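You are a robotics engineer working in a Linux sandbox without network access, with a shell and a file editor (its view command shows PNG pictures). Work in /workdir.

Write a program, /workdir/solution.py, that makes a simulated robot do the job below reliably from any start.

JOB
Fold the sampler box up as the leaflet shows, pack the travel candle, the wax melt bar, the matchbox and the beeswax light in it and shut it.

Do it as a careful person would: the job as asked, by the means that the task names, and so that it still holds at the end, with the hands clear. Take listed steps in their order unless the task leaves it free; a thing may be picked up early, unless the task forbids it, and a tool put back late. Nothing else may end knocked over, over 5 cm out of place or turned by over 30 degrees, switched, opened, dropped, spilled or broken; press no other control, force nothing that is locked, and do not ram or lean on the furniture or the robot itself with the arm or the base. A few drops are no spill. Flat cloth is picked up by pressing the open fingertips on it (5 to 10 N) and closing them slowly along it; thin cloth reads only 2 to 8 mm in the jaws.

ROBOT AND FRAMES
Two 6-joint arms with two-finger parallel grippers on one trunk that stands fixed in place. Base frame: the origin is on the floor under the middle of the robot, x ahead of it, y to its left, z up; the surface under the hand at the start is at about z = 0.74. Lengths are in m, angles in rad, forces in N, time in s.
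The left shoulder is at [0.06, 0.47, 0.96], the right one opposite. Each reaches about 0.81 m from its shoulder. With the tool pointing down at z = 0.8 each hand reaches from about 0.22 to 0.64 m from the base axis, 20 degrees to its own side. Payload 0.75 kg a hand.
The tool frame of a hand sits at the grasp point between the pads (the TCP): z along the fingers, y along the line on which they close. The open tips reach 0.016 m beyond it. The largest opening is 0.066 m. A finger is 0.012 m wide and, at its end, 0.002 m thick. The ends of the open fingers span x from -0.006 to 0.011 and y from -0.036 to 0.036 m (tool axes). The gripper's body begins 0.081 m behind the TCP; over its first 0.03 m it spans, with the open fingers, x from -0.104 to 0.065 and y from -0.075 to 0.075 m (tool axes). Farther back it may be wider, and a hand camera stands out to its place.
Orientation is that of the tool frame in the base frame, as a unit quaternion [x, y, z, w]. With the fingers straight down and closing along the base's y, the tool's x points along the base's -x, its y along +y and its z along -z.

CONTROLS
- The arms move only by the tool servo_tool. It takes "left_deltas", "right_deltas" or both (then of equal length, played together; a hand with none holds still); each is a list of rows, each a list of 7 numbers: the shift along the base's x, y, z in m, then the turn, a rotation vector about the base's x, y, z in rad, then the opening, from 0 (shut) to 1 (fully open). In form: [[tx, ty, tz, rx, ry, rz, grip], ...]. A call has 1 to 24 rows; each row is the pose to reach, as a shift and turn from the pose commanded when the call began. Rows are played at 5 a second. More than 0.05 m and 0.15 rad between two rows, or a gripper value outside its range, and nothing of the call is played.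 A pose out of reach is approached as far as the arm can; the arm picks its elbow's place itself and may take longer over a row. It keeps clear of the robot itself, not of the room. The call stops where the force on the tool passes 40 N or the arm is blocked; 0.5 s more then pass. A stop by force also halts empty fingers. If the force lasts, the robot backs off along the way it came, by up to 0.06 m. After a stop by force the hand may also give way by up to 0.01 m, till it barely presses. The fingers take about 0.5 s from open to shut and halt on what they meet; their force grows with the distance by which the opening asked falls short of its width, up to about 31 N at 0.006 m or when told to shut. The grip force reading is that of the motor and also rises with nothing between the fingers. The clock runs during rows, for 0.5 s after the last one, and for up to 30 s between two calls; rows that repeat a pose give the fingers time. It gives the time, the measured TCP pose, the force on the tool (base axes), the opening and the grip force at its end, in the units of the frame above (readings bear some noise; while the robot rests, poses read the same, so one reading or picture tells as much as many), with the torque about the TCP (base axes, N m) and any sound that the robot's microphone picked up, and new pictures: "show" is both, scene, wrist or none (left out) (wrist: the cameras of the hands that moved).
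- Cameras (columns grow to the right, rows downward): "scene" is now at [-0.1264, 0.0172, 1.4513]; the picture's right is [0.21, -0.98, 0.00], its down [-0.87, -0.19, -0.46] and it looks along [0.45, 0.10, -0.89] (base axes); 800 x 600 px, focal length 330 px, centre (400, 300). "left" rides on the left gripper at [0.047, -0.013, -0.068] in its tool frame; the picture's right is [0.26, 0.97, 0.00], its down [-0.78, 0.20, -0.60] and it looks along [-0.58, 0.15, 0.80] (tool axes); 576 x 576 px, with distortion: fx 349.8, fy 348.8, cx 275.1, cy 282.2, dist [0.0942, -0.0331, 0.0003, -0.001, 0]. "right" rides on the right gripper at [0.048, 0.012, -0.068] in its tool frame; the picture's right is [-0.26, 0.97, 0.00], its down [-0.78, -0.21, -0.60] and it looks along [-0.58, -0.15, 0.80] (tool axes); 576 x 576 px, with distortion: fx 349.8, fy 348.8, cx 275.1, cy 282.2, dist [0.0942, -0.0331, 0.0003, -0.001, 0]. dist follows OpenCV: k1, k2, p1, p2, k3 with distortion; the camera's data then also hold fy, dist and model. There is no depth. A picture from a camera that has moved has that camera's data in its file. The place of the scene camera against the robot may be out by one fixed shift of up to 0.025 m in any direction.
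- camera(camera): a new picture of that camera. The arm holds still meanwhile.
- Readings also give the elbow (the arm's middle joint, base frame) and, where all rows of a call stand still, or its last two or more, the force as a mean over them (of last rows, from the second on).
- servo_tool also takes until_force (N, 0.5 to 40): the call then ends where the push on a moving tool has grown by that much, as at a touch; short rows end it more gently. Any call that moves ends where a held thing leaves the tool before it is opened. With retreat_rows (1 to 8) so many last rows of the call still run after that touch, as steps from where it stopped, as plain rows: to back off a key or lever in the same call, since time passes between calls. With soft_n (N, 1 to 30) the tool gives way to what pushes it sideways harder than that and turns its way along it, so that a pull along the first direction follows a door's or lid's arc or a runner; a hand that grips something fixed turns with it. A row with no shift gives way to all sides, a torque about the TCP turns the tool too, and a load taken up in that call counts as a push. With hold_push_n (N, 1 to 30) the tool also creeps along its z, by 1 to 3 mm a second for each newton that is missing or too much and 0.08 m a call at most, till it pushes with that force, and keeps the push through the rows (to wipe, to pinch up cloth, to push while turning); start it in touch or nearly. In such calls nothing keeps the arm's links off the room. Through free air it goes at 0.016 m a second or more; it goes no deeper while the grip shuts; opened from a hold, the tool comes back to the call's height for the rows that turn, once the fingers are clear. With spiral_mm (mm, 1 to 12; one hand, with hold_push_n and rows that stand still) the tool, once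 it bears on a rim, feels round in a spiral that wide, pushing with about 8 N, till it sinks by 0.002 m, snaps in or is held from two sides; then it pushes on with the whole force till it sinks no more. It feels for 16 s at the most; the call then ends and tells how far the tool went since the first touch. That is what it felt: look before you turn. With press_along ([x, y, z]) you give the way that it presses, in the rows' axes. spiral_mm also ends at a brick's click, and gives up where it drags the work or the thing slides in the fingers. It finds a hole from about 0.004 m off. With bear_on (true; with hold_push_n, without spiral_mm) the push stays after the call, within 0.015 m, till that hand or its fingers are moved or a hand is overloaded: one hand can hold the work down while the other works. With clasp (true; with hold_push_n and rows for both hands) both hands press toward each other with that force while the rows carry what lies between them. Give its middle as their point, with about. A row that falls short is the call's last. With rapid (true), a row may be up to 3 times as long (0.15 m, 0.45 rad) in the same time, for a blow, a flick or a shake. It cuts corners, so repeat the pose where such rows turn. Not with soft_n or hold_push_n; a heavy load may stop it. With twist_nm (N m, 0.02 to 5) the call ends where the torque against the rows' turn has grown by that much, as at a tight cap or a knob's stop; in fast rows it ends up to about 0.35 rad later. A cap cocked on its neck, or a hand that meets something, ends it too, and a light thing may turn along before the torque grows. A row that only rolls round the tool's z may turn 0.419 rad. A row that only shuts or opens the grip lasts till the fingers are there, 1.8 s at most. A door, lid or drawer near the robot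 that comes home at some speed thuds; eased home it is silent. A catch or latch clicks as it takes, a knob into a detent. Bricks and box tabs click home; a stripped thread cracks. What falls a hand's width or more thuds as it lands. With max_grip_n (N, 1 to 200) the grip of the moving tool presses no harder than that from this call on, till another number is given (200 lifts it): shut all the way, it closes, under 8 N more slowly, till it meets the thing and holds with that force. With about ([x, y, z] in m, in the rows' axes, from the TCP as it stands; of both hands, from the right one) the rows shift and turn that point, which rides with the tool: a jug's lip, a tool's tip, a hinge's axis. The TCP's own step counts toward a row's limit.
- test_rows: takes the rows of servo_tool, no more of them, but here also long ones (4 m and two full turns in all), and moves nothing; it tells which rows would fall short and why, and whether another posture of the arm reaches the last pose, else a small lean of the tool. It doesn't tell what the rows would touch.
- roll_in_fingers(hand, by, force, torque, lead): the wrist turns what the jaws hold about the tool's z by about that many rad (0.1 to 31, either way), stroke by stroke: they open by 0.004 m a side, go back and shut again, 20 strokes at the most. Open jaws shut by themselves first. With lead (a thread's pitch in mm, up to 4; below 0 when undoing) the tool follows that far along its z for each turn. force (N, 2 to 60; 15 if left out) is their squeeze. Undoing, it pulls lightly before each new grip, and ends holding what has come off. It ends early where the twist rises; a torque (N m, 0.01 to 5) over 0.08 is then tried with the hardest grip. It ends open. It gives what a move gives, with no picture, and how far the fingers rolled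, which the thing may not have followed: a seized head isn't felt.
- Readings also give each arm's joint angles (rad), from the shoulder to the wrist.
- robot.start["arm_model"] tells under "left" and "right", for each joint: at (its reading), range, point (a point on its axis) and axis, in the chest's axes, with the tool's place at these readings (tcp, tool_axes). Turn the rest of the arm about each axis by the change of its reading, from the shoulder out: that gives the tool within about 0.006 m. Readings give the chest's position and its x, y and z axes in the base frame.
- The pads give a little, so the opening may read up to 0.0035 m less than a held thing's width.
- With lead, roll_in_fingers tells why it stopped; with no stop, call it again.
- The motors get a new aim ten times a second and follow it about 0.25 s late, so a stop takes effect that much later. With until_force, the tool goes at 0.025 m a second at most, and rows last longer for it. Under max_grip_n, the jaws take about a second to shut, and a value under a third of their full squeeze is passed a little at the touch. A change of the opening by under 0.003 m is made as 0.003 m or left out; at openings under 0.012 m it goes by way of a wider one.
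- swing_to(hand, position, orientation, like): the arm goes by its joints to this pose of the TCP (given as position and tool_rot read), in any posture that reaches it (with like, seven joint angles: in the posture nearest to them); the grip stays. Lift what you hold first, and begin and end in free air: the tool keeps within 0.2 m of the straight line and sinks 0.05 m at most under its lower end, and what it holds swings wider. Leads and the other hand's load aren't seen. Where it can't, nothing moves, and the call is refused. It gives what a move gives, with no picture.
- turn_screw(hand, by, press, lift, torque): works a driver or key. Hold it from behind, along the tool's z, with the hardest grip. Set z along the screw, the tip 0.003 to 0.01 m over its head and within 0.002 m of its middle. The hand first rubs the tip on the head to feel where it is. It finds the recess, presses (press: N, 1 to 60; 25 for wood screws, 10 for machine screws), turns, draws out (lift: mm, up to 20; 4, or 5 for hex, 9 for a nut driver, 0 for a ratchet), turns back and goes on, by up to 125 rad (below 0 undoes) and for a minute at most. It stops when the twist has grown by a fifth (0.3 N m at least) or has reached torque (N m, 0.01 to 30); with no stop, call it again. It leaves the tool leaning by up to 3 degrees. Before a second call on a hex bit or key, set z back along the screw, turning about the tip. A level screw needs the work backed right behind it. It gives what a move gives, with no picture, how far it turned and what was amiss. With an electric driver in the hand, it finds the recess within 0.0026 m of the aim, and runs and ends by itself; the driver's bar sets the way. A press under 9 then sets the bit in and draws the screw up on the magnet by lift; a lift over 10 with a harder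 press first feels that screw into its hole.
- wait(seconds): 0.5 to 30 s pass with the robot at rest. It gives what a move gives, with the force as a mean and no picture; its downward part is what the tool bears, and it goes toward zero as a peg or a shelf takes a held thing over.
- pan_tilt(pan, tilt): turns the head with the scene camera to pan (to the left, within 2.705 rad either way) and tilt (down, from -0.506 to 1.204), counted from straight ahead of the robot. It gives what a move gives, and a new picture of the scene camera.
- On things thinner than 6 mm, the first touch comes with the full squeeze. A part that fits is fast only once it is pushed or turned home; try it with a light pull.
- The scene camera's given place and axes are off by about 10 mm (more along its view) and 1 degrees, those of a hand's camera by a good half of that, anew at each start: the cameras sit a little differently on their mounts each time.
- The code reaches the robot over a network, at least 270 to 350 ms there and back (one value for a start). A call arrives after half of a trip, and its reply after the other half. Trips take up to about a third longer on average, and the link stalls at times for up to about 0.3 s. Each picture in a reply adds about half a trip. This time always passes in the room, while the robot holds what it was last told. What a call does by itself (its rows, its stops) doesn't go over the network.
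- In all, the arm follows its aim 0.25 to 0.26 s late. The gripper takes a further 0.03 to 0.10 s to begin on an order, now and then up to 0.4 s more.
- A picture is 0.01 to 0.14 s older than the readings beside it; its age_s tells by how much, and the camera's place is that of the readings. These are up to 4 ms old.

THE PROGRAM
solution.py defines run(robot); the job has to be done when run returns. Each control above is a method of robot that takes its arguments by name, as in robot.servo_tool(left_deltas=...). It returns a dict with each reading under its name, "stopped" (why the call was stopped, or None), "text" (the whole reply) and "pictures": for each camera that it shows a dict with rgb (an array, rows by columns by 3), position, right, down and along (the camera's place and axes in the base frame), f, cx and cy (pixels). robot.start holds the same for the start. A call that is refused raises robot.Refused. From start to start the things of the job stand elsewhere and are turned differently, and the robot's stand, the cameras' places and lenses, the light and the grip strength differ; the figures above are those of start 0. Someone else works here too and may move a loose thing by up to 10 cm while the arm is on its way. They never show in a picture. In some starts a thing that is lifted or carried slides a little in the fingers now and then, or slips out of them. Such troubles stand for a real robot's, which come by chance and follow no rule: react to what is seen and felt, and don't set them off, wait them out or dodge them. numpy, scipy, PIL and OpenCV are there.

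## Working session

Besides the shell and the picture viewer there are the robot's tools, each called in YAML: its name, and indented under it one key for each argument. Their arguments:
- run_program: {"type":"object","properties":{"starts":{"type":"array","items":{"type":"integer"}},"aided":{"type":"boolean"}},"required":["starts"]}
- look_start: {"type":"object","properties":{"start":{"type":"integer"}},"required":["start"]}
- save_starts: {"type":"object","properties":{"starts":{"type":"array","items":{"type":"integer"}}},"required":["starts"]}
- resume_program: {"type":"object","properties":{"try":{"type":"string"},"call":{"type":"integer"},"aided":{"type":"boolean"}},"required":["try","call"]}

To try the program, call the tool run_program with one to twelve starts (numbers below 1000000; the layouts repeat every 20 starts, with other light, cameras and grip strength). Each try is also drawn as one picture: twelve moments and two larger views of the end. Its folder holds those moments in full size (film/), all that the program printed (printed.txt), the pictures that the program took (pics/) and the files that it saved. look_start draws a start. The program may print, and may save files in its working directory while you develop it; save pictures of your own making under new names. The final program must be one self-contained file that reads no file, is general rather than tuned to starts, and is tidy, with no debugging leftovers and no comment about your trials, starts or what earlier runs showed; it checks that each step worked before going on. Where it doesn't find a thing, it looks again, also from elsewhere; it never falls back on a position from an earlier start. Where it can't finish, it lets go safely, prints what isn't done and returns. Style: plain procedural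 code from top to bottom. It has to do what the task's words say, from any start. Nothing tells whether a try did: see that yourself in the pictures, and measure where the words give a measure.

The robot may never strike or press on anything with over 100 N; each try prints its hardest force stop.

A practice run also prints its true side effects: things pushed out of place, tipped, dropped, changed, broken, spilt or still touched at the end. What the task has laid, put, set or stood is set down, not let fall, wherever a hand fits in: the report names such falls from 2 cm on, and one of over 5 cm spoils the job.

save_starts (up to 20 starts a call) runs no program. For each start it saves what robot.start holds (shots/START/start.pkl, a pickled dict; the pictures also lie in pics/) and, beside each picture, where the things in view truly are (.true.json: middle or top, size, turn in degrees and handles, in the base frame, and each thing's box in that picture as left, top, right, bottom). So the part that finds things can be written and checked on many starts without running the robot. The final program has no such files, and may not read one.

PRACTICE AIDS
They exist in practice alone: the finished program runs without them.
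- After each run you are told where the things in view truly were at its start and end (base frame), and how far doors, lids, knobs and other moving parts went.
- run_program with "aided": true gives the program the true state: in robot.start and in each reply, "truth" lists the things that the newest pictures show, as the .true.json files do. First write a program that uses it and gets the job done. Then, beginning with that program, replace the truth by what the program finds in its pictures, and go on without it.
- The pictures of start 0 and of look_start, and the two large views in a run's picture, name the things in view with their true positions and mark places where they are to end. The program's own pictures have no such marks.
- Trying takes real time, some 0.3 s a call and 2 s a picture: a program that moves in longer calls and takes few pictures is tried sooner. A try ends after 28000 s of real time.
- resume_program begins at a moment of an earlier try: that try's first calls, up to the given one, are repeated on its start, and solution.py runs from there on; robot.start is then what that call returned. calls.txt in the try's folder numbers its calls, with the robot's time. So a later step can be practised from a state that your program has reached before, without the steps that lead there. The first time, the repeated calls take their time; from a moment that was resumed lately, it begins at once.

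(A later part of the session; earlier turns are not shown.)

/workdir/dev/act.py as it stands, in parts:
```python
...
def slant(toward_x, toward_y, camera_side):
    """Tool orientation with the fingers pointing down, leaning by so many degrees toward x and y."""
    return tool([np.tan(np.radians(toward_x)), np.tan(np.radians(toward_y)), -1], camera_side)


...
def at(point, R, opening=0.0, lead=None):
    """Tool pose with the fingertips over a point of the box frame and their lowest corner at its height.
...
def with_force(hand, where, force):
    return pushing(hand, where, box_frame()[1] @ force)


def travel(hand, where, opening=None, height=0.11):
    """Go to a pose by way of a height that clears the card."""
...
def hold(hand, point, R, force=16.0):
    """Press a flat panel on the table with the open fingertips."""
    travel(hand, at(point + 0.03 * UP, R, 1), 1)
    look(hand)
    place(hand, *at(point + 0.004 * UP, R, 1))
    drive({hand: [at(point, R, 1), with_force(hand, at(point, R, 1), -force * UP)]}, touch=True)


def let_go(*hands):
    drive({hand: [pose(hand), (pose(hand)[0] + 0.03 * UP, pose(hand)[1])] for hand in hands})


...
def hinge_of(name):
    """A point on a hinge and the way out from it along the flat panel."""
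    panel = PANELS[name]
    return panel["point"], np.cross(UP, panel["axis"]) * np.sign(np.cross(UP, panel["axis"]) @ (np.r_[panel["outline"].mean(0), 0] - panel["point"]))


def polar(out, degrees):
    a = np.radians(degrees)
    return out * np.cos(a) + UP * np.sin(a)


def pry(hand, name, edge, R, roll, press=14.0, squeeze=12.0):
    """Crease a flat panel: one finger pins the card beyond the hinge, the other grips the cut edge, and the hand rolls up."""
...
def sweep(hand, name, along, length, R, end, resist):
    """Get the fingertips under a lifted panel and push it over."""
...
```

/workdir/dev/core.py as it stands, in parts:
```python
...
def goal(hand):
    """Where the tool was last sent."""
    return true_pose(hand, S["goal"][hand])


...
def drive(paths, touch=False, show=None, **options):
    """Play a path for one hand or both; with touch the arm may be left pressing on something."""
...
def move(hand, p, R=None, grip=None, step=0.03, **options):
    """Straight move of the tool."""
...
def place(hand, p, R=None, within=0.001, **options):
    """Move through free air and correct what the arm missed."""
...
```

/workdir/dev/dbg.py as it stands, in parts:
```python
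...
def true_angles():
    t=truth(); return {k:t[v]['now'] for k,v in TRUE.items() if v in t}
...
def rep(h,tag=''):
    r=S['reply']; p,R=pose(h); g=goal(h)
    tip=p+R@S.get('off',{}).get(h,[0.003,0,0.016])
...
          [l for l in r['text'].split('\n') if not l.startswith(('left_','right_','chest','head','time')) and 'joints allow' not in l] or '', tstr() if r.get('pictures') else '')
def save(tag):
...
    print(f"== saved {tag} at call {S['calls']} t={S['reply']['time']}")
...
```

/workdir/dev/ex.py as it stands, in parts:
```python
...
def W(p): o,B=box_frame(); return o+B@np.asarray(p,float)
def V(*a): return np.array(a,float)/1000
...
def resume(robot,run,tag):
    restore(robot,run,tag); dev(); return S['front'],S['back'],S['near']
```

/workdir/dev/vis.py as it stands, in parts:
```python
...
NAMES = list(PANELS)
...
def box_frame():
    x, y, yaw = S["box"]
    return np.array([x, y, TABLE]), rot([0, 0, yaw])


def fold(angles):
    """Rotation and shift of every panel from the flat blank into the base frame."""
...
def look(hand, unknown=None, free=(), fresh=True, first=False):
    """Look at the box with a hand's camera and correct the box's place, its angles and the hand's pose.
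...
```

```bash
cd /workdir; cat dev/act.py dev/ex.py dev/dbg.py; cat solution.py
```

```text
from vis import *

# ---------------------------------------------------------------- moves in the box frame

X, Y = np.array([1.0, 0.0, 0.0]), np.array([0.0, 1.0, 0.0])


def slant(toward_x, toward_y, camera_side):
    """Tool orientation with the fingers pointing down, leaning by so many degrees toward x and y."""
    return tool([np.tan(np.radians(toward_x)), np.tan(np.radians(toward_y)), -1], camera_side)


def tip_corners(opening):
    half = opening * OPENING / 2
    return np.array([(x, s * y, 0.016) for x in (-0.002, 0.0079) for y in (half, half + 0.0021) for s in (1, -1)])


def at(point, R, opening=0.0, lead=None):
    """Tool pose with the fingertips over a point of the box frame and their lowest corner at its height.

    With lead, the low corner that lies farthest that way takes the place of the tips' middle."""
    corners = tip_corners(opening) @ R.T
    offset = corners.mean(0) if lead is None else corners[(corners @ (lead - UP)).argmax()].copy()
    offset[2] = corners[:, 2].min()
    origin, axes = box_frame()
    return origin + axes @ (point - offset), axes @ R


def with_force(hand, where, force):
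    return pushing(hand, where, box_frame()[1] @ force)


def travel(hand, where, opening=None, height=0.11):
    """Go to a pose by way of a height that clears the card."""
    start = goal(hand)
    level = TABLE + height
    way = [start] + [(np.r_[p[:2], max(p[2], level)], R) for p, R in (start, where)] + [where]
    path = []
    for index in range(3):
        leg = between(way[index], way[index + 1]) if index == 1 or abs(way[index][0][2] - way[index + 1][0][2]) > 1e-3 else []
        path += [point + (S["grip"][hand] if index == 0 or opening is None else opening,) for point in leg]
    drive({hand: path})


def hold(hand, point, R, force=16.0):
    """Press a flat panel on the table with the open fingertips."""
    travel(hand, at(point + 0.03 * UP, R, 1), 1)
    look(hand)
    place(hand, *at(point + 0.004 * UP, R, 1))
    drive({hand: [at(point, R, 1), with_force(hand, at(point, R, 1), -force * UP)]}, touch=True)


def let_go(*hands):
    drive({hand: [pose(hand), (pose(hand)[0] + 0.03 * UP, pose(hand)[1])] for hand in hands})


def drag(holds, target):
    """Slide the box over the table to another place and turn, with both hands pressing on it."""
    for hand, (point, R) in holds.items():
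        hold(hand, point, R, 7.0)
    start, paths = S["box"], {hand: [] for hand in holds}
    change = np.r_[target[:2] - start[:2], (target[2] - start[2] + np.pi) % (2 * np.pi) - np.pi]
    n = int(np.abs(change / [0.012, 0.012, 0.05]).max()) + 1
    for k in range(1, n + 1):
        S["box"] = start + change * k / n
        for hand, (point, R) in holds.items():
            paths[hand].append(with_force(hand, at(point, R, 1), -7 * UP))
    drive(paths, touch=True)
    let_go(*holds)
    look(S["front"])


def hinge_of(name):
    """A point on a hinge and the way out from it along the flat panel."""
    panel = PANELS[name]
    return panel["point"], np.cross(UP, panel["axis"]) * np.sign(np.cross(UP, panel["axis"]) @ (np.r_[panel["outline"].mean(0), 0] - panel["point"]))


def polar(out, degrees):
    a = np.radians(degrees)
    return out * np.cos(a) + UP * np.sin(a)


def pry(hand, name, edge, R, roll, press=14.0, squeeze=12.0):
    """Crease a flat panel: one finger pins the card beyond the hinge, the other grips the cut edge, and the hand rolls up."""
    hinge, out = hinge_of(name)
    axis, length, span = PANELS[name]["axis"], (edge - hinge) @ out, OPENING - 0.003
    pin = edge - out * span + CARD * UP

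    def rolled(degrees, width, height=0.0):
        turned = turn(axis, degrees) @ R
        corners = tip_corners(width / OPENING) @ turned.T
        inner = corners[corners @ out < (corners @ out).mean()]
        origin, axes = box_frame()
        return origin + axes @ (pin + height * UP - inner[(inner @ (out * 0.2 - UP)).argmax()]), axes @ turned

    def width_at(degrees):
        inside, a = span - length, np.radians(max(degrees, 0))
        return inside * np.cos(a) + np.sqrt(length ** 2 - (inside * np.sin(a)) ** 2)

    travel(hand, rolled(-3.5, OPENING, 0.02), 1, 0.06)
    place(hand, *rolled(-3.5, OPENING, 0.005))
    drive({hand: [rolled(-3.5, OPENING, 0.001), with_force(hand, rolled(-3.5, OPENING), -press * UP)]}, touch=True, show=S.get("show")); S["rep"](hand, "pinned")
    grip = (span - 0.014) / OPENING
    drive({hand: [with_force(hand, rolled(a, width_at(a)), -press * UP) + (grip,) for a in (-3.5, -3, -2.5, -2, -1, 0)]}, touch=True, max_grip_n=squeeze, show=S.get("show")); S["rep"](hand, "squeezed")
    drive({hand: [with_force(hand, rolled(a, width_at(a)), -press * UP) for a in np.linspace(2, roll, 7)]}, touch=True, show=S.get("show")); S["rep"](hand, f"rolled {width_at(roll):.4f}")
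    held = abs(S["reply"][hand + "_width"] - width_at(roll)) < 0.006
    set_grip(hand, 1, max_grip_n=200)
    drive({hand: [rolled(roll, OPENING, 0.002), rolled(roll, OPENING, 0.03)]})
    return held


def sweep(hand, name, along, length, R, end, resist):
    """Get the fingertips under a lifted panel and push it over."""
    hinge, out = hinge_of(name)
    foot = hinge * [1, 1, 0] + along
    place(hand, *at(foot + out * (length + 0.004) + 0.002 * UP, R, lead=-out))
    path = [at(foot + out * (length - 0.006) + 0.002 * UP, R, lead=-out)]
    for angle in np.linspace(10, end, 12):
        radius = length - np.interp(angle, (10, 60), (0.007, 0.012))
        point = hinge + along + polar(out, angle) * radius - polar(out, angle + 90) * CARD / 2
        path.append(with_force(hand, at(point, R, lead=-out), polar(out, angle + 90) * resist * (0.75 + angle / 120)))
    drive({hand: path + path[-1:]}, touch=True, show=S.get("show")); S["rep"](hand, "swept")
    back = [at(hinge + along + polar(out, angle) * radius, R, lead=-out) for angle in np.arange(end - 20, end / 2 - 20, -20)]
    drive({hand: back + [(back[-1][0] + 0.03 * UP, back[-1][1])]})
from dbg import *
from act import *
def W(p): o,B=box_frame(); return o+B@np.asarray(p,float)
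def V(*a): return np.array(a,float)/1000
def dev(): S.update(debug=debug,rep=rep,show='wrist')
def setup(robot):
    begin(robot); dev(); S['angles']={}; S['box']=true_box(); S['miss']={}
    yaw=S['box'][2]
    S['front']='left' if np.cos(yaw)<0 else 'right'; S['back']='right' if S['front']=='left' else 'left'; S['near']=1 if np.cos(yaw)<0 else -1
    f,b=S['front'],S['back']
    drive({f:[p+(1,) for p in between(goal(f),at(V(0,-190,145),slant(0,0,-Y)))],b:[p+(1,) for p in between(goal(b),at(V(0,200,145),slant(0,0,Y)))]})
    call('pan_tilt',pan=0.0,tilt=1.0)
    look(f,first=True); look(b,first=True)
    return f,b,S['near']
def resume(robot,run,tag):
    restore(robot,run,tag); dev(); return S['front'],S['back'],S['near']
import pickle, os, glob, copy
from vis import *
def short(n): return n if isinstance(n,str) else n[0].replace('front ','f').replace('back ','b')+('+' if n[1]>0 else '-')
TRUE={'front':'front wall','top':'wall top','inner':'inner wall','back':'back wall','lid':'lid','flap':'lid flap'}
for s,w in ((1,'right'),(-1,'left')):
    TRUE.update({('side',s):w+' side',('front ear',s):w+' front ear',('back ear',s):w+' back ear',('wing',s):w+' lid wing'})
def fm(v,n=1): return '('+' '.join(f'{a:.{n}f}' for a in v)+')'
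def truth():
    return {x['name'].replace('sampler box ',''):x for x in S['reply'].get('truth',[])}
def true_angles():
    t=truth(); return {k:t[v]['now'] for k,v in TRUE.items() if v in t}
def true_box():
    t=truth().get('sampler box')
    return t and np.r_[t['centre'][:2],np.radians(t['yaw'])]
def tstr():
    t=truth()
    if not t: return ''
    b=t.get('sampler box',dict(centre=[0,0,0.741],yaw=0,tilt=0))
    return 'TRUE '+' '.join(f'{short(k)}={v:.0f}' for k,v in true_angles().items() if abs(v)>1.5)+f" box={fm(np.array(b['centre'])*1000-[0,0,741],0)} {b['yaw']:.0f}"+(f" tilt={b['tilt']}" if b['tilt'] else '')
def debug(hand,view,x,angles,share,seen,free):
    print(f"#{S['calls']} look {hand[0]} {share:.2f} rot={fm(np.degrees(x[:3]))} d={fm(x[3:6]*1000)}",
          ' '.join(f'{short(k)}={angles[k]:.0f}{list(seen.get(k,()))}' for k in free),tstr())
    im=(255*(view['rgb'][:,:,::-1]/255.)**0.8).astype(np.uint8).copy()
    cv2.drawContours(im,cv2.findContours(view['arm'].astype(np.uint8),cv2.RETR_LIST,cv2.CHAIN_APPROX_NONE)[0],-1,(255,0,255),1)
    if 'fit' in view:
        for u,h,c in zip(*view['fit']): cv2.circle(im,tuple(u.round().astype(int)),1,(0,200,0) if h else (0,0,255) if c else (255,128,0),-1)
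    cv2.imwrite(f"fit{S['calls']:03d}{hand[0]}.jpg",im)
    keep={k:v for k,v in view.items() if k in('rgb','p','R','focal','centre','dist','tcp')}; keep['arm']=view['arm'].astype(np.uint8); keep['card']=view['card']
    os.makedirs('views',exist_ok=True)
    pickle.dump((keep,dict(S['angles']),S['box'].copy(),free,true_angles(),true_box()),open(f"views/{S['calls']:03d}{hand[0]}.pkl",'wb'))
def inbox(p):
    o,B=box_frame(); return fm((p-o)@B*1000)
def rep(h,tag=''):
    r=S['reply']; p,R=pose(h); g=goal(h)
    tip=p+R@S.get('off',{}).get(h,[0.003,0,0.016])
    print(f"#{S['calls']} {tag} {h[0]} tip={inbox(tip)} miss={fm(S['miss'].get(h,np.zeros(3))@box_frame()[1]*1000)} F={fm(np.array(r[h+'_contact_force'])@box_frame()[1],0)} w={r[h+'_width']*1000:.1f}",
          [l for l in r['text'].split('\n') if not l.startswith(('left_','right_','chest','head','time')) and 'joints allow' not in l] or '', tstr() if r.get('pictures') else '')
def save(tag):
    pickle.dump({k:v for k,v in S.items() if k not in('robot','reply','debug','rep')},open(f"state_{tag}.pkl",'wb'))
    print(f"== saved {tag} at call {S['calls']} t={S['reply']['time']}")
def restore(robot,run,tag):
    S.update(pickle.load(open(glob.glob(f'/workdir/runs/{run}*')[0]+f'/state_{tag}.pkl','rb')))
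    S.update(robot=robot,reply=robot.start,debug=debug)
import sys; sys.path.insert(0,'/workdir/dev')
from ex import *
def run(robot):
    f,b,n=resume(robot,'019','a')
    let_go(b); move(b,*at(V(0,220,120),slant(0,-10,Y)))
    for s in (n,-n):
        R=slant(0,5 if s==n else 20,-Y); name=('side',s)
        move(f,*at(V(95*s,-90,70),R),grip=1); look(f)
        for k in range(3):
            pry(f,name,V(136*s,-30,0),R,25)
            move(f,*at(V(95*s,-90,70),R),grip=1); look(f,{name:(0,40)})
            if true_angles()[name]>6: break
    save('b')
```

View /workdir/start0/pics/000_scene.png

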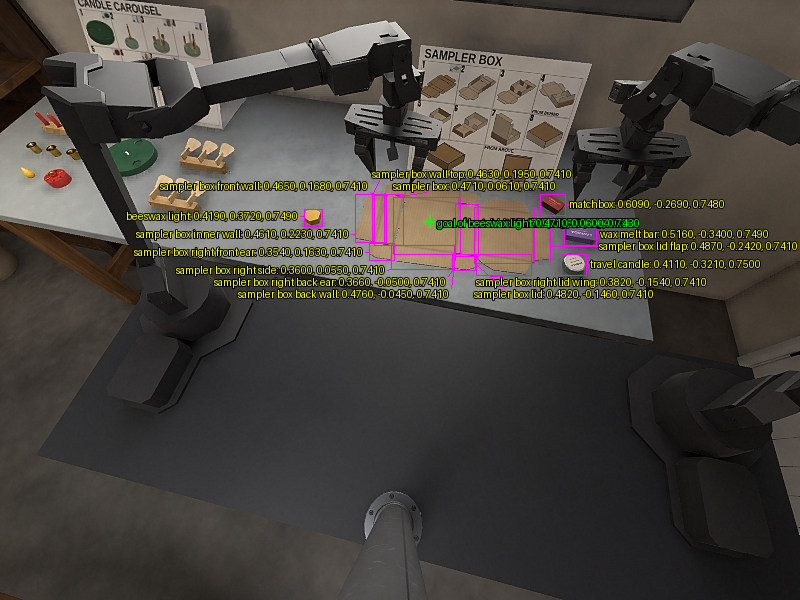

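```bash
cd /workdir; ls runs; ls runs/020*; cat runs/020*/printed.txt; cat dev/mont.py dev/last.sh dev/clear.py; cat shots/0/pics/*scene*.true.json | head -c 5000
```

```text
002_start0
003_start2
004_start12
004_start2
005_start2
006_start2
007_start2
008_start2
009_start2
010_start2
011_start2
012_start2
013_start2
014_start0
015_start0
016_start2
017_start2
018_start2
019_start2
020_start2
calls.txt
film
film.png
fit033l.jpg
fit045l.jpg
fit047l.jpg
fit059l.jpg
fit071l.jpg
fit083l.jpg
pics
printed.txt
solution.py
state_b.pkl
views
#33 look l 1.00 rot=(-0.2 -0.1 -0.0) d=(-0.8 -0.4 -0.1)  TRUE  box=(420 73 0) -178
#39 pinned l tip=(106.7 -26.0 2.7) miss=(-6.1 10.0 17.6) F=(-2 1 22) w=65.6  TRUE  box=(420 73 0) -178
#40 squeezed l tip=(107.6 -25.9 3.7) miss=(-3.0 10.2 16.7) F=(8 -8 20) w=54.7  TRUE side+=3 box=(419 72 0) -178
#41 rolled 0.0613 l tip=(103.2 -25.8 14.9) miss=(1.4 14.1 17.0) F=(8 0 18) w=48.3  TRUE side+=6 box=(419 73 0) -178
#45 look l 0.99 rot=(0.0 0.0 0.1) d=(-5.3 2.0 0.3) side+=7[52, 52] TRUE side+=6 box=(426 71 0) -178
#47 look l 1.00 rot=(0.3 0.1 0.2) d=(0.7 1.3 -0.2)  TRUE  box=(426 71 0) -178
#53 pinned l tip=(-106.6 -26.3 3.4) miss=(-8.3 16.1 32.0) F=(8 -2 22) w=66.0  TRUE  box=(426 71 0) -178
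#54 squeezed l tip=(-105.9 -29.9 5.4) miss=(-10.4 11.6 31.4) F=(-12 8 10) w=56.8  TRUE side-=4 box=(425 72 0) -178
#55 rolled 0.0613 l tip=(-101.3 -32.7 14.1) miss=(-13.7 4.9 26.5) F=(-9 4 8) w=48.6  TRUE  box=(423 73 0) -177
#59 look l 0.92 rot=(-0.3 -0.5 -1.7) d=(8.5 1.1 -0.2) side-=0[52, 52] TRUE  box=(419 71 1) -177
#65 pinned l tip=(-107.7 -29.1 3.6) miss=(-9.0 13.3 31.6) F=(-5 5 21) w=66.0  TRUE  box=(419 72 0) -177
#66 squeezed l tip=(-107.6 -31.1 5.3) miss=(-11.5 10.3 30.7) F=(-9 5 9) w=54.7  TRUE side-=4 box=(419 73 0) -176
#67 rolled 0.0613 l tip=(-102.0 -33.8 13.8) miss=(-13.8 4.3 25.6) F=(-10 4 8) w=48.6  TRUE  box=(416 73 0) -176
#71 look l 0.93 rot=(-0.0 -0.1 -1.3) d=(9.0 -1.3 -0.5) side-=0[52, 52] TRUE  box=(412 71 0) -175
#77 pinned l tip=(-107.1 -26.4 2.8) miss=(-8.3 15.9 30.1) F=(-2 6 25) w=64.6  TRUE  box=(412 71 0) -175
#78 squeezed l tip=(-106.2 -32.7 4.1) miss=(-10.1 8.8 28.8) F=(-6 4 7) w=50.7  TRUE side-=2 box=(408 74 0) -174
#79 rolled 0.0613 l tip=(-99.6 -34.8 13.0) miss=(-11.0 3.7 24.2) F=(-9 4 6) w=47.6  TRUE  box=(406 73 0) -174
#83 look l 0.92 rot=(0.0 -0.0 -2.0) d=(13.9 -3.3 0.2) side-=0[52, 52] TRUE  box=(402 71 0) -173
== saved b at call 83 t=137.8
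import sys,glob,cv2,numpy as np
# usage: mont.py rundir(or 'last') cols scale names...
d=sys.argv[1]
if d=='last': d=sorted(glob.glob('/workdir/runs/*'))[-1]
elif not d.startswith('/'): d=glob.glob('/workdir/runs/'+d+'*')[0]
cols=int(sys.argv[2]); sc=float(sys.argv[3]); names=sys.argv[4:]
fs=[]
for n in names:
    if n.startswith('last'):
        fs+=sorted(glob.glob(d+'/pics/*.png'))[-int(n[4:]):]
    else: fs+=sorted(glob.glob(d+'/pics/'+n+'*.png')) or sorted(glob.glob(d+'/'+n+'*.png')) or sorted(glob.glob(d+'/'+n+'*.jpg'))
ims=[]
for f in fs:
    im=cv2.imread(f)
    if im.shape[:2]==(600,800): im=im[100:484,208:592]
    im=cv2.resize(im,(576,576),interpolation=cv2.INTER_CUBIC)
    im=(255*(im/255.)**0.75).astype(np.uint8)
    im=cv2.resize(im,None,fx=sc,fy=sc,interpolation=cv2.INTER_AREA if sc<1 else cv2.INTER_CUBIC)
    cv2.putText(im,f.split('/')[-1][:-4],(4,16),0,0.55,(0,255,255),2); ims.append(im)
while len(ims)%cols: ims.append(ims[0]*0)
cv2.imwrite('/workdir/pics/m.png',np.vstack([np.hstack(ims[r:r+cols]) for r in range(0,len(ims),cols)]))
cat $(ls -d /workdir/runs/* | tail -1)/printed.txt | cut -c1-${1:-200}
"""dev only: clearances and dry runs"""
from act import *
import core,vis,act,pickle
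from scipy.spatial import cKDTree
def _hull(A,B,n=14):
    A,B=np.array(A,float),np.array(B,float); out=[]
    for k in np.linspace(0,1,n):
        Q=A+(B-A)*k
        for a,b in zip(Q,np.roll(Q,-1,0)): out+=list(np.linspace(a,b,max(2,int(np.linalg.norm(b-a)/6)+1)))
    return np.array(out)
def _box(x0,x1,y0,y1,z0,z1):
    g=[np.linspace(a,b,int(abs(b-a)/7)+2) for a,b in((x0,x1),(y0,y1),(z0,z1))]
    P=np.stack(np.meshgrid(*g,indexing='ij'),-1); m=np.ones(P.shape[:3],bool); m[1:-1,1:-1,1:-1]=False; return P[m]
_rect=lambda x0,x1,y0,y1,z:[(x0,y0,z),(x1,y0,z),(x1,y1,z),(x0,y1,z)]
FINGER=np.vstack([_hull(_rect(-2,7.9,0,2.1,16),_rect(-29,28,4,24,-56),19),_hull(_rect(-29,28,4,24,-56),_rect(-22,22,3,23,-81),5)])
BODY={'rail':_box(-26,26,-76,76,-108,-81),'plate':_box(-44,-26,-30,30,-110,-92),'motor':_box(-48,14,-20,20,-146,-108),
 'cam':np.vstack([_box(40,65,-24,24,-102,-76),_box(26,45,-18,18,-100,-90)]),
 'd405':np.vstack([_hull([(-72,-22,-122),(-72,22,-122),(-88,22,-148),(-88,-22,-148)],[(-112,-22,-100),(-112,22,-100),(-130,22,-128),(-130,-22,-128)],8),_box(-75,-48,-20,20,-146,-122)]),
 'wrist':_box(-28,28,-28,28,-200,-146)}
def cloud(hand,q,grip):
    p,R=true_pose(hand,q); pts=forward(hand,q)[2]; w=grip*OPENING*500
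    parts={'finger':np.vstack([(FINGER+[0,w,0])*[1,s,1] for s in(1,-1)]),**BODY}
    out={k:p+v/1000@R.T for k,v in parts.items()}
    a=unit(pts[2]-pts[4]); u=unit(np.cross(a,UP)); v=np.cross(a,u)
    out['forearm']=np.array([pts[4]+a*t+0.033*(u*np.cos(k)+v*np.sin(k)) for t in np.arange(0,0.2,0.015) for k in np.arange(0,6.28,0.5)])
    return out
def panel_dist(P,angles):
    R,t=fold(angles); best=(9,None)
    for i,n in enumerate(NAMES):
        L=(P-t[i])@R[i]; o=cv2.convexHull(PANELS[n]['outline'].astype(np.float32))[:,0]; sd=unit(np.roll(o,-1,0)-o)
        d=-(sd[:,0]*(L[:,1:2]-o[:,1])-sd[:,1]*(L[:,:1]-o[:,0])).min(1); z=np.abs(L[:,2]-CARD/2)-CARD/2
        dist=np.where((d>0)|(z>0),np.hypot(np.maximum(d,0),np.maximum(z,0)),np.maximum(d,z)).min()
        if dist<best[0]: best=(dist,n)
    return best
def clearance(qs,grips,angles):
    C={h:cloud(h,qs[h],grips[h]) for h in HANDS}; out={}
    lab={h:np.array([k for k,v in C[h].items() for _ in v]) for h in HANDS}; A,B=[np.vstack(list(C[h].values())) for h in HANDS]
    d,i=cKDTree(B).query(A,distance_upper_bound=0.06); k=d.argmin()
    out['hands']=(min(d[k],0.06),f"{lab['left'][k]}/{lab['right'][min(i[k],len(B)-1)]}")
    for h in HANDS:
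        body=np.vstack([v for k,v in C[h].items() if k!='finger']); l=lab[h][len(C[h]['finger']):]; k=body[:,2].argmin()
        out['table '+h[0]]=(body[k,2]-TABLE,l[k]); low=body[body[:,2]<TABLE+0.26]
        if len(low): out['card '+h[0]]=panel_dist(low[::2],angles)
    return out
class Rb: pass
LOG=[]
def dry(start=2,box=(0.36,0.04,180),check=True):
    r=Rb(); r.start=pickle.load(open(f'/workdir/shots/{start}/start.pkl','rb')); begin(r)
    S.update(angles={},box=np.r_[box[:2],np.radians(box[2])],rep=lambda *a:None,miss={},check=check); LOG.clear()
    n=1 if np.cos(S['box'][2])<0 else -1
    S.update(near=n,front=HANDS[n<0],back=HANDS[n>0])
    return S['front'],S['back'],n
def fake_drive(paths,touch=False,show=None,**o):
    plans={h:plan(h,p) for h,p in paths.items()}; total=max(map(len,plans.values()))
    for k in range(total):
        for h,st in plans.items():
            if not st: continue
            S['command'][h],S['goal'][h],S['side'][h],S['grip'][h]=st[min(k,len(st)-1)]
            q=S['goal'][h]; pts=forward(h,q)[2]; LOG.append({'pitch '+h[0]:(abs(q[4]),''),'reach '+h[0]:(0.608-np.linalg.norm(pts[4]-pts[1]),'')})
        if S['check'] and (k%2==0 or k==total-1): LOG.append(clearance(S['goal'],S['grip'],S['angles']))
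    return True
def patch():
    for m in (core,vis,act):
        m.drive=fake_drive; m.joints=lambda h:S['goal'][h] if h in S['goal'] else np.array(S['reply'][h+'_joint angles'])[JOINTS]; m.look=lambda *a,**k:{}
def summary(tag=''):
    worst={}
    for e in LOG:
        for k,v in e.items():
            if k not in worst or v[0]<worst[k][0]: worst[k]=v
    LOG.clear(); lim={'hands':0.03,'table':0.035,'card ':0.02,'pitch':0.45,'reach':0.03}
    print(tag,'|',' '.join(f"{k}={v[0]*(57.3 if k[0]=='p' else 1000):.0f}{'('+str(v[1])+')' if v[1] else ''}" for k,v in sorted(worst.items()) if v[0]<lim[k[:5]]))
{"time_s": 0.0, "things": [{"name": "sampler box", "centre": [0.471, 0.061, 0.741], "size": [0.173, 0.163, 0.003], "yaw": -177.0, "tilt": 0, "foot_top_z": [0.74, 0.743], "box": [393, 197, 460, 254]}, {"name": "travel candle", "centre": [0.411, -0.321, 0.75], "size": [0.054, 0.054, 0.021], "yaw": 121.0, "tilt": 0, "foot_top_z": [0.74, 0.761], "box": [561, 254, 586, 275]}, {"name": "sampler box inside", "top": [0.471, 0.06, 0.743], "size": [0.146, 0.126], "yaw": -177.0}, {"name": "wax melt bar", "centre": [0.516, -0.34, 0.749], "size": [0.075, 0.042, 0.019], "yaw": 89.0, "tilt": 0, "foot_top_z": [0.74, 0.759], "box": [564, 223, 596, 245]}, {"name": "matchbox", "centre": [0.609, -0.269, 0.748], "size": [0.053, 0.036, 0.017], "yaw": -123.0, "tilt": 0, "foot_top_z": [0.74, 0.757], "box": [540, 194, 565, 215]}, {"name": "beeswax light", "centre": [0.419, 0.372, 0.749], "size": [0.04, 0.046, 0.018], "yaw": -26.0, "tilt": 0, "foot_top_z": [0.74, 0.758], "box": [304, 209, 322, 226]}, {"name": "sampler box right front ear", "centre": [0.354, 0.163, 0.741], "handles": [[0.357, 0.185, 0.741]], "moves": "turns", "axis": [1.0, 0.06, 0.0], "pivot": [0.355, 0.133, 0.741], "now": -0.0, "shut_open":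 [90.0, 0.0], "box": [369, 243, 394, 260]}, {"name": "sampler box right side", "centre": [0.36, 0.055, 0.741], "moves": "turns", "axis": [-0.06, 1.0, 0.0], "pivot": [0.384, 0.057, 0.741], "now": 0.0, "shut_open": [90.0, 0.0], "box": [391, 245, 454, 269]}, {"name": "sampler box right lid wing", "centre": [0.382, -0.154, 0.741], "handles": [[0.368, -0.166, 0.741]], "moves": "turns", "axis": [-0.06, 1.0, 0.0], "pivot": [0.4, -0.15, 0.741], "now": 0.0, "shut_open": [90.0, 0.0], "box": [476, 254, 531, 275]}, {"name": "sampler box front wall", "centre": [0.465, 0.168, 0.741], "moves": "turns", "axis": [1.0, 0.06, 0.0], "pivot": [0.466, 0.143, 0.741], "now": -0.0, "shut_open": [90.0, 0.0], "box": [374, 194, 403, 245]}, {"name": "sampler box wall top", "centre": [0.463, 0.195, 0.741], "moves": "turns", "axis": [1.0, 0.06, 0.0], "pivot": [0.463, 0.192, 0.741], "now": -0.0, "shut_open": [90.0, 0.0], "box": [372, 195, 386, 242]}, {"name": "sampler box lid flap", "centre": [0.487, -0.242, 0.741], "handles": [[0.488, -0.255, 0.741]], "moves": "turns", "axis": [-1.0, -0.06, 0.0], "pivot": [0.486, -0.222, 0.741], "now": 0.0, "shut_open": [90.0, 0.0], "box": [533, 215, 550, 261]}, {"name": "sampler box inner wall", "centre": [0.461, 0.223, 0.741], "handles": [[0.461, 0.239, 0.741]], "moves": "turns", "axis": [1.0, 0.06, 0.0], "pivot": [0.463, 0.199, 0.741], "now": 0.0, "shut_open": [90.0, 0.0], "box": [355, 194, 384, 242]}, {"name": "sampler box right back ear", "centre": [0.366, -0.05, 0.741], "handles": [[0.371, -0.071, 0.741]], "moves": "turns", "axis": [-1.0, -0.06, 0.0], "pivot": [0.363, -0.023, 0.741], "now": 0.0, "shut_open": [90.0, 0.0], "box": [452, 254, 475, 270]}, {"name": "sampler box lid", "centre": [0.482, -0.146, 0.741], "moves": "turns", "axis": [-1.0, -0.06, 0.0], "pivot":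 [0.478, -0.069, 0.741], "now": 0.0, "shut_open": [90.0, 0.0], "box": [474, 207, 534, 263]}, {"name": "sampler box back wall", "centre": [0.476, -0.045, 0.741], "moves": "turns", "axis": [-1.0, -0.06, 0.0], "pivot": [0.475, -0.02, 0.741], "now": -0.0, "shut_open": [90.0, 0.0], "box": [455, 204, 478, 256]}]}
```

```bash
cd /workdir; cat >> dev/act.py <<'EOF'


def spot(name, point, angles):
    """Where a point of the flat blank lies in the box frame once the hinges are turned."""
    origin, axes = box_frame()
    R, t = fold(angles)
    return (R[NAMES.index(name)] @ point + t[NAMES.index(name)] - origin) @ axes
EOF
cat > solution.py <<'EOF'
import sys; sys.path.insert(0,'/workdir/dev')
from ex import *
def run(robot):
    f,b,n=resume(robot,'019','a')
    let_go(b); move(b,*at(V(0,260,120),slant(0,-10,Y)))
    hold(f,V(0,20,2.8),slant(0,10,-Y)); rep(f,'hold')
    R=slant(0,-25,X*n)
    move(b,*at(V(0,350,90),R,1,-Y*-1),grip=1); look(b)
    def tipat(p): return at(p,R,1,lead=Y)
    edge=V(0,324.9,0)
    move(b,*tipat(edge+V(0,8,25)))
    place(b,*tipat(edge+V(0,8,3)))
    drive({b:[tipat(edge+V(0,8,0)),with_force(b,tipat(edge+V(0,6,0)),-3*UP)]},touch=True); rep(b,'down')
    drive({b:[with_force(b,tipat(edge+V(0,d,0)),-3*UP-F*Y) for d,F in ((3,1),(0,2),(0,4),(0,6))]},touch=True,show='wrist'); rep(b,'in')
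    for ts in ((0.3,0.6,1,1.5,2,3,4),(6,8,10,12),(14,16,18,20),(22,24,26,28),(30,32,34)):
        path=[]
        for t in ts:
            A={'back':t,'lid':0.7*t,'flap':0.15*t}
            out=polar(Y,1.85*t)
            path.append(with_force(b,tipat(spot('flap',edge,A)),-5*out+polar(Y,1.85*t+90)*t/25))
        drive({b:path},touch=True,show='wrist'); rep(b,f't={t}')
    move(b,goal(b)[0]+W(V(0,30,30))-W(V(0,0,0)),show='both'); rep(b,'off')
    move(b,*at(V(0,350,120),R,1,Y),show='both'); rep(b,'off')
    save('a')
EOF
```

```text
(no output)
```

resume_program:
  try: "019_start2"
  call: 29
  aided: true

```text
start 2: the program ran to its end; ended at 86 s after 22 calls; force stops 0; side effects: sampler is still touched; picture: runs/021_start2/film.png
truly, at the start (base frame, m): sampler box middle [0.409, 0.002, 0.741], turned -174.0 degrees; travel candle middle [0.472, -0.392, 0.75], turned -117.0 degrees; sampler box inside top [0.409, 0.0, 0.743], turned -174.0 degrees; wax melt bar middle [0.298, -0.356, 0.749], turned -61.0 degrees; matchbox middle [0.671, -0.171, 0.748], turned 128.0 degrees; beeswax light middle [0.515, 0.232, 0.749], turned 166.0 degrees; sampler box right side middle [0.299, -0.009, 0.741], turned to 0.0 degrees (shut 90.0, open 0.0); sampler box front wall middle [0.398, 0.108, 0.741], turned to -0.0 degrees (shut 90.0, open 0.0); sampler box right front ear middle [0.288, 0.098, 0.741], turned to -0.0 degrees (shut 90.0, open 0.0); sampler box right lid wing middle [0.33, -0.218, 0.741], turned to 0.0 degrees (shut 90.0, open 0.0); sampler box wall top middle [0.396, 0.135, 0.741], turned to -0.0 degrees (shut 90.0, open 0.0); sampler box lid middle [0.43, -0.204, 0.741], turned to 0.0 degrees (shut 90.0, open 0.0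); sampler box inner wall middle [0.393, 0.163, 0.741], turned to 0.0 degrees (shut 90.0, open 0.0); sampler box right back ear middle [0.31, -0.114, 0.741], turned to 0.0 degrees (shut 90.0, open 0.0); sampler box back wall middle [0.42, -0.104, 0.741], turned to -0.0 degrees (shut 90.0, open 0.0); sampler box lid flap middle [0.44, -0.3, 0.741], turned to 0.0 degrees (shut 90.0, open 0.0)
truly, at the end (base frame, m): sampler box middle [0.419, 0.078, 0.741], turned -178.0 degrees; travel candle middle [0.472, -0.392, 0.75], turned -117.0 degrees; sampler box inside top [0.419, 0.076, 0.743], turned -178.0 degrees; wax melt bar middle [0.298, -0.356, 0.749], turned -61.0 degrees; matchbox middle [0.671, -0.171, 0.748], turned 128.0 degrees; beeswax light middle [0.521, 0.24, 0.749], turned 158.0 degrees; sampler box back wall middle [0.422, -0.028, 0.741], turned to 0.1 degrees (shut 90.0, open 0.0); sampler box left side middle [0.53, 0.081, 0.742], turned to 0.1 degrees (shut 90.0, open 0.0); sampler box right side middle [0.308, 0.075, 0.742], turned to 0.2 degrees (shut 90.0, open 0.0); sampler box front wall middle [0.416, 0.184, 0.742], turned to 0.2 degrees (shut 90.0, open 0.0); sampler box lid flap middle [0.427, -0.226, 0.75], turned to 0.8 degrees (shut 90.0, open 0.0); sampler box left back ear middle [0.533, -0.025, 0.742], turned to 0.1 degrees (shut 90.0, open 0.0); sampler box right back ear middle [0.311, -0.031, 0.742], turned to 0.2 degrees (shut 90.0, open 0.0); sampler box wall top middle [0.416, 0.212, 0.742], turned to 0.0 degrees (shut 90.0, open 0.0); sampler box left front ear middle [0.527, 0.188, 0.742], turned to 0.4 degrees (shut 90.0, open 0.0); sampler box right front ear middle [0.305, 0.182, 0.742], turned to 0.2 degrees (shut 90.0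, open 0.0)
truly, parts that move: sampler box right side turns from 90 (shut) to 0 (open) degrees: 0 at the start, 0 to 0.2 on the way, 0.2 at the end; sampler box front wall turns from 90 (shut) to 0 (open) degrees: -0 at the start, -0 to 0.2 on the way, 0.2 at the end; sampler box right front ear turns from 90 (shut) to 0 (open) degrees: -0 at the start, -0 to 0.2 on the way, 0.2 at the end; sampler box right lid wing turns from 90 (shut) to 0 (open) degrees: 0 at the start, 0 to 0.2 on the way, 0.2 at the end; sampler box wall top turns from 90 (shut) to 0 (open) degrees: -0 at the start, -0 to -0 on the way, 0 at the end; sampler box lid turns from 90 (shut) to 0 (open) degrees: 0 at the start, -0.2 to 14.7 on the way, 2.6 at the end; sampler box inner wall turns from 90 (shut) to 0 (open) degrees: 0 at the start, 0 to 0 on the way, 0 at the end; sampler box right back ear turns from 90 (shut) to 0 (open) degrees: 0 at the start, 0 to 0.2 on the way, 0.2 at the end
#33 look l 1.00 rot=(-0.1 -0.0 0.0) d=(-0.8 -0.1 0.1)  TRUE  box=(420 73 0) -178
#37 hold l tip=(-0.7 20.4 4.3) miss=(-9.2 15.3 28.4) F=(-8 11 26) w=65.3  
#39 look r 1.00 rot=(0.3 -0.2 -0.3) d=(3.0 -0.8 1.2)  TRUE  box=(420 74 0) -178
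#43 down r tip=(4.7 300.9 16.3) miss=(-2.6 -0.2 5.2) F=(8 5 13) w=65.6  
#44 in r tip=(3.0 291.4 17.2) miss=(-8.6 12.3 2.1) F=(0 13 -1) w=66.0  TRUE  box=(419 77 0) -178
#45 t=4 r tip=(3.1 289.7 41.9) miss=(-6.1 11.4 -2.7) F=(2 10 -4) w=66.0  TRUE back=2 lid=5 box=(419 77 0) -178
#46 t=12 r tip=(3.4 276.1 96.7) miss=(-7.0 9.7 0.8) F=(-1 8 -3) w=66.0  TRUE back=7 lid=15 flap=4 box=(419 78 0) -178
#47 t=20 r tip=(13.0 243.9 142.2) miss=(0.9 -0.2 -0.4) F=(1 -0 -4) w=66.0  TRUE lid=2 box=(419 78 0) -178
#48 t=28 r tip=(12.1 212.3 180.0) miss=(-0.6 -0.3 -1.8) F=(5 4 -0) w=66.0  TRUE lid=3 box=(419 78 0) -178
#49 t=34 r tip=(11.4 183.3 203.9) miss=(-1.3 -0.5 -1.1) F=(6 4 -2) w=66.0  TRUE lid=3 box=(419 78 0) -178
#50 off r tip=(11.3 217.1 233.4) miss=(-1.4 3.2 -1.6) F=(-7 -4 0) w=66.0  TRUE  box=(419 78 0) -178
#51 off r tip=(5.0 316.4 133.1) miss=(0.1 -1.8 -1.8) F=(-1 -0 2) w=66.0  TRUE  box=(419 78 0) -178
== saved a at call 51 t=85.4
```

```bash
cd /workdir; ls runs/021*/pics; python3 - <<'EOF'
import cv2,glob,numpy as np
fs=sorted(glob.glob('/workdir/runs/021*/pics/*right.png'))
print(fs)
ims=[cv2.imread(f) for f in fs[-8:-4]]
ims=[(255*(im/255.)**0.7).astype(np.uint8) for im in ims]
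cv2.imwrite('/workdir/pics/m.png',np.vstack([np.hstack(ims[:2]),np.hstack(ims[2:4])]))
EOF
```

```text
043_left.json
043_left.png
051_right.json
051_right.png
057_right.json
057_right.png
058_right.json
058_right.png
059_right.json
059_right.png
061_right.json
061_right.png
062_right.json
062_right.png
063_right.json
063_right.png
065_right.json
065_right.png
065_scene.json
065_scene.png
066_right.json
066_right.png
066_scene.json
066_scene.png
['/workdir/runs/021_start2/pics/051_right.png', '/workdir/runs/021_start2/pics/057_right.png', '/workdir/runs/021_start2/pics/058_right.png', '/workdir/runs/021_start2/pics/059_right.png', '/workdir/runs/021_start2/pics/061_right.png', '/workdir/runs/021_start2/pics/062_right.png', '/workdir/runs/021_start2/pics/063_right.png', '/workdir/runs/021_start2/pics/065_right.png', '/workdir/runs/021_start2/pics/066_right.png']
```

View /workdir/pics/m.png

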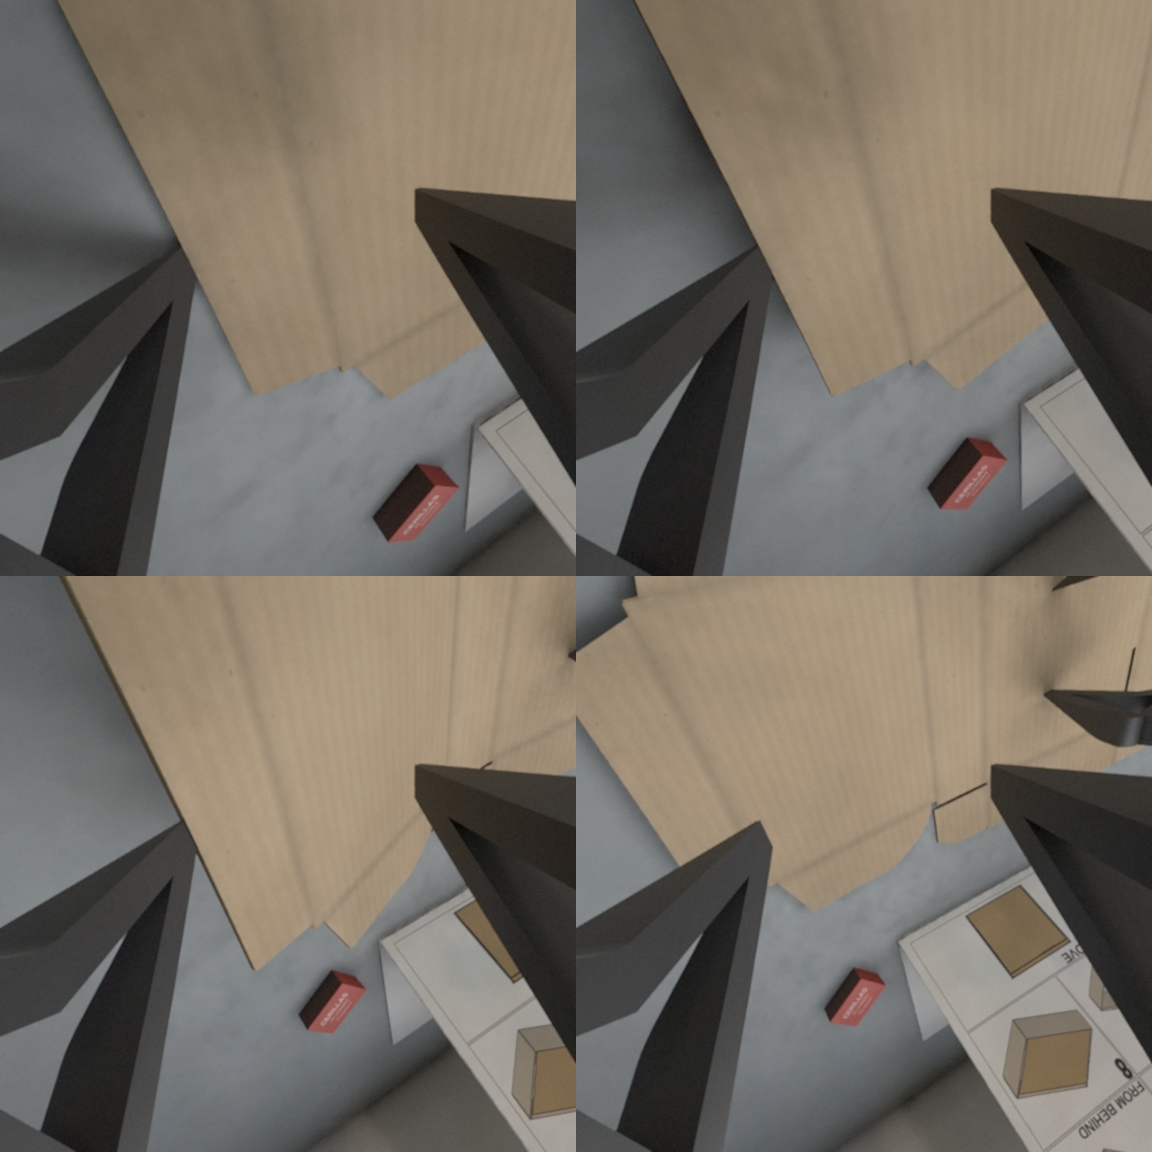

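```bash
cd /workdir; cat > solution.py <<'EOF'
import sys; sys.path.insert(0,'/workdir/dev')
from ex import *
def run(robot):
    f,b,n=resume(robot,'021','a')
    R=slant(0,-8,X*n)
    def tipat(p): return at(p,R,1,lead=Y)
    for k in range(2):
        move(b,*at(V(0,350,90),R,1,Y),grip=1); look(b,free=['lid'])
        edge=V(0,324.9,0)
        move(b,*tipat(edge+V(0,8,25)))
        place(b,*tipat(edge+V(0,8,3)))
        path=[tipat(edge+V(0,8,0)),with_force(b,tipat(edge+V(0,6,0)),-5*UP)]
        path+=[with_force(b,tipat(edge+V(0,d,0)),-5*UP-F*Y) for d,F in ((3,2),(0,3),(0,5))]
        drive({b:path},touch=True,show='wrist'); rep(b,'in')
        path=[]
        for t in (0.5,2,5,9,13,17,21,25,29,33):
            A={'back':0.7*t,'lid':t,'flap':0.2*t}
            out=polar(Y,1.9*t)
            path.append(with_force(b,tipat(spot('flap',edge,A)),-4*out+polar(Y,1.9*t+90)*t/25))
        drive({b:path},touch=True,show='wrist'); rep(b,f't={t}')
        move(b,goal(b)[0]+W(V(0,40,10))-W(V(0,0,0)),show='both'); rep(b,'off')
        move(b,*at(V(0,350,120),R,1,Y),show='both'); rep(b,'off')
        if true_angles()['lid']>5: break
    save('a')
EOF
```

```text
(no output)
```

resume_program:
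  try: "021_start2"
  call: 51
  aided: true

```text
start 2: the program ran to its end; ended at 106 s after 11 calls; force stops 0; side effects: sampler is still touched; picture: runs/022_start2/film.png
truly, at the start (base frame, m): sampler box middle [0.409, 0.002, 0.741], turned -174.0 degrees; travel candle middle [0.472, -0.392, 0.75], turned -117.0 degrees; sampler box inside top [0.409, 0.0, 0.743], turned -174.0 degrees; wax melt bar middle [0.298, -0.356, 0.749], turned -61.0 degrees; matchbox middle [0.671, -0.171, 0.748], turned 128.0 degrees; beeswax light middle [0.515, 0.232, 0.749], turned 166.0 degrees; sampler box right side middle [0.299, -0.009, 0.741], turned to 0.0 degrees (shut 90.0, open 0.0); sampler box front wall middle [0.398, 0.108, 0.741], turned to -0.0 degrees (shut 90.0, open 0.0); sampler box right front ear middle [0.288, 0.098, 0.741], turned to -0.0 degrees (shut 90.0, open 0.0); sampler box right lid wing middle [0.33, -0.218, 0.741], turned to 0.0 degrees (shut 90.0, open 0.0); sampler box wall top middle [0.396, 0.135, 0.741], turned to -0.0 degrees (shut 90.0, open 0.0); sampler box lid middle [0.43, -0.204, 0.741], turned to 0.0 degrees (shut 90.0, open 0.0); sampler box inner wall middle [0.393, 0.163, 0.741], turned to 0.0 degrees (shut 90.0, open 0.0); sampler box right back ear middle [0.31, -0.114, 0.741], turned to 0.0 degrees (shut 90.0, open 0.0); sampler box back wall middle [0.42, -0.104, 0.741], turned to -0.0 degrees (shut 90.0, open 0.0); sampler box lid flap middle [0.44, -0.3, 0.741], turned to 0.0 degrees (shut 90.0, open 0.0)
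truly, at the end (base frame, m): sampler box middle [0.419, 0.078, 0.741], turned -179.0 degrees; travel candle middle [0.472, -0.392, 0.75], turned -117.0 degrees; sampler box inside top [0.419, 0.076, 0.743], turned -179.0 degrees; wax melt bar middle [0.298, -0.356, 0.749], turned -61.0 degrees; matchbox middle [0.671, -0.171, 0.748], turned 128.0 degrees; beeswax light middle [0.521, 0.24, 0.749], turned 158.0 degrees; sampler box back wall middle [0.422, -0.028, 0.743], turned to 3.9 degrees (shut 90.0, open 0.0); sampler box lid flap middle [0.427, -0.221, 0.785], turned to 1.1 degrees (shut 90.0, open 0.0); sampler box left side middle [0.53, 0.081, 0.742], turned to 0.1 degrees (shut 90.0, open 0.0); sampler box right side middle [0.308, 0.075, 0.742], turned to 0.2 degrees (shut 90.0, open 0.0); sampler box front wall middle [0.416, 0.184, 0.742], turned to 0.2 degrees (shut 90.0, open 0.0); sampler box left back ear middle [0.533, -0.025, 0.742], turned to 0.1 degrees (shut 90.0, open 0.0); sampler box right back ear middle [0.311, -0.031, 0.742], turned to 0.2 degrees (shut 90.0, open 0.0); sampler box wall top middle [0.416, 0.212, 0.742], turned to 0.0 degrees (shut 90.0, open 0.0); sampler box lid middle [0.424, -0.127, 0.762], turned to 9.4 degrees (shut 90.0, open 0.0); sampler box left front ear middle [0.527, 0.188, 0.742], turned to 0.4 degrees (shut 90.0, open 0.0)
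truly, parts that move: sampler box right side turns from 90 (shut) to 0 (open) degrees: 0 at the start, 0 to 0.2 on the way, 0.2 at the end; sampler box front wall turns from 90 (shut) to 0 (open) degrees: -0 at the start, -0 to 0.2 on the way, 0.2 at the end; sampler box right front ear turns from 90 (shut) to 0 (open) degrees: -0 at the start, -0 to 0.2 on the way, 0.2 at the end; sampler box right lid wing turns from 90 (shut) to 0 (open) degrees: 0 at the start, 0 to 0.3 on the way, 0.2 at the end; sampler box wall top turns from 90 (shut) to 0 (open) degrees: -0 at the start, -0 to -0 on the way, 0 at the end; sampler box lid turns from 90 (shut) to 0 (open) degrees: 0 at the start, -0.2 to 35.2 on the way, 9.4 at the end; sampler box inner wall turns from 90 (shut) to 0 (open) degrees: 0 at the start, 0 to 0 on the way, 0 at the end; sampler box right back ear turns from 90 (shut) to 0 (open) degrees: 0 at the start, 0 to 0.2 on the way, 0.2 at the end
#53 look r 1.00 rot=(-0.0 -0.0 0.2) d=(1.0 -3.5 -0.2) lid=3[0, 0] TRUE lid=3 box=(419 78 0) -178
#59 in r tip=(4.9 290.9 7.0) miss=(-8.5 12.9 5.0) F=(7 16 17) w=66.0  TRUE lid=2 box=(419 78 0) -178
#60 t=33 r tip=(11.6 191.4 183.2) miss=(-1.6 3.2 -2.2) F=(6 6 -2) w=66.0  TRUE back=24 lid=35 flap=3 box=(419 78 0) -179
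#61 off r tip=(13.6 230.4 194.1) miss=(0.4 2.3 -1.3) F=(-7 -5 1) w=66.0  TRUE back=4 box=(419 78 0) -179
#62 off r tip=(5.3 313.4 124.0) miss=(0.3 -1.9 -0.9) F=(-7 -4 -1) w=66.0  TRUE back=4 lid=9 box=(419 78 0) -179
== saved a at call 62 t=105.0
```

```bash
cd /workdir; python3 - <<'EOF'
import re
s=open('dev/act.py').read()
a=s.index('def pry(');b=s.index('def sweep(')
new='''def pry(hand, name, edge, R, bends, push, lift):
    """Crease flat card: press a fingertip against a panel's cut edge and carry the edge up by friction."""
    out = hinge_of(name)[1]

    def tip(point, force=None):
        where = at(point, R, 1, out)
        return where if force is None else with_force(hand, where, force)

    travel(hand, tip(edge + 0.008 * out + 0.02 * UP), 1, 0.06)
    place(hand, *tip(edge + 0.008 * out + 0.003 * UP))
    path = [tip(edge + 0.008 * out), tip(edge + 0.006 * out, -5 * UP)]
    path += [tip(edge + gap * out, -5 * UP - share * push * out) for gap, share in ((0.003, 0.3), (0, 0.6), (0, 1))]
    drive({hand: path}, touch=True, show=S.get("show")); S["rep"](hand, "in")
    path = []
    for share in (0.02, 0.08, 0.17, 0.28, 0.4, 0.52, 0.64, 0.76, 0.88, 1):
        slope = share * sum(bends.values())
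        point = spot(name, edge, {**S["angles"], **{key: share * angle for key, angle in bends.items()}})
        path.append(tip(point, lift * min(1, 1.5 * share) * polar(out, slope + 90) - push * polar(out, slope)))
    drive({hand: path}, touch=True, show=S.get("show")); S["rep"](hand, "pried")
    drive({hand: [tip(point + 0.005 * out), tip(point + 0.025 * out)]})


'''
open('dev/act.py','w').write(s[:a]+new+s[b:])
EOF
cat > solution.py <<'EOF'
import sys; sys.path.insert(0,'/workdir/dev')
from ex import *
def run(robot):
    f,b,n=resume(robot,'022','a')
    S['angles'].update(back=4,lid=9.4)
    let_go(f); move(f,*at(V(0,-200,120),slant(0,5,-Y)))
    for s in (n,-n):
        name=('side',s)
        R=slant(-8*s,0 if s==n else 20,-Y)
        hold(b,V(-42*s,0,2.8),slant(0,-28,Y),20); rep(b,'hold')
        for k in range(2):
            travel(f,at(V(105*s,-90,75),R),1); look(f,{name:(0,40)})
            if S['angles'][name]>7: break
            pry(f,name,V(136*s,-10,0),R,{name:45},10,5)
        move(f,*at(V(105*s,-90,75),R),grip=1); look(f,{name:(0,40)})
        move(f,*at(V(0,-200,120),slant(0,5,-Y)))
        let_go(b)
    save('a')
EOF
```

```text
(no output)
```

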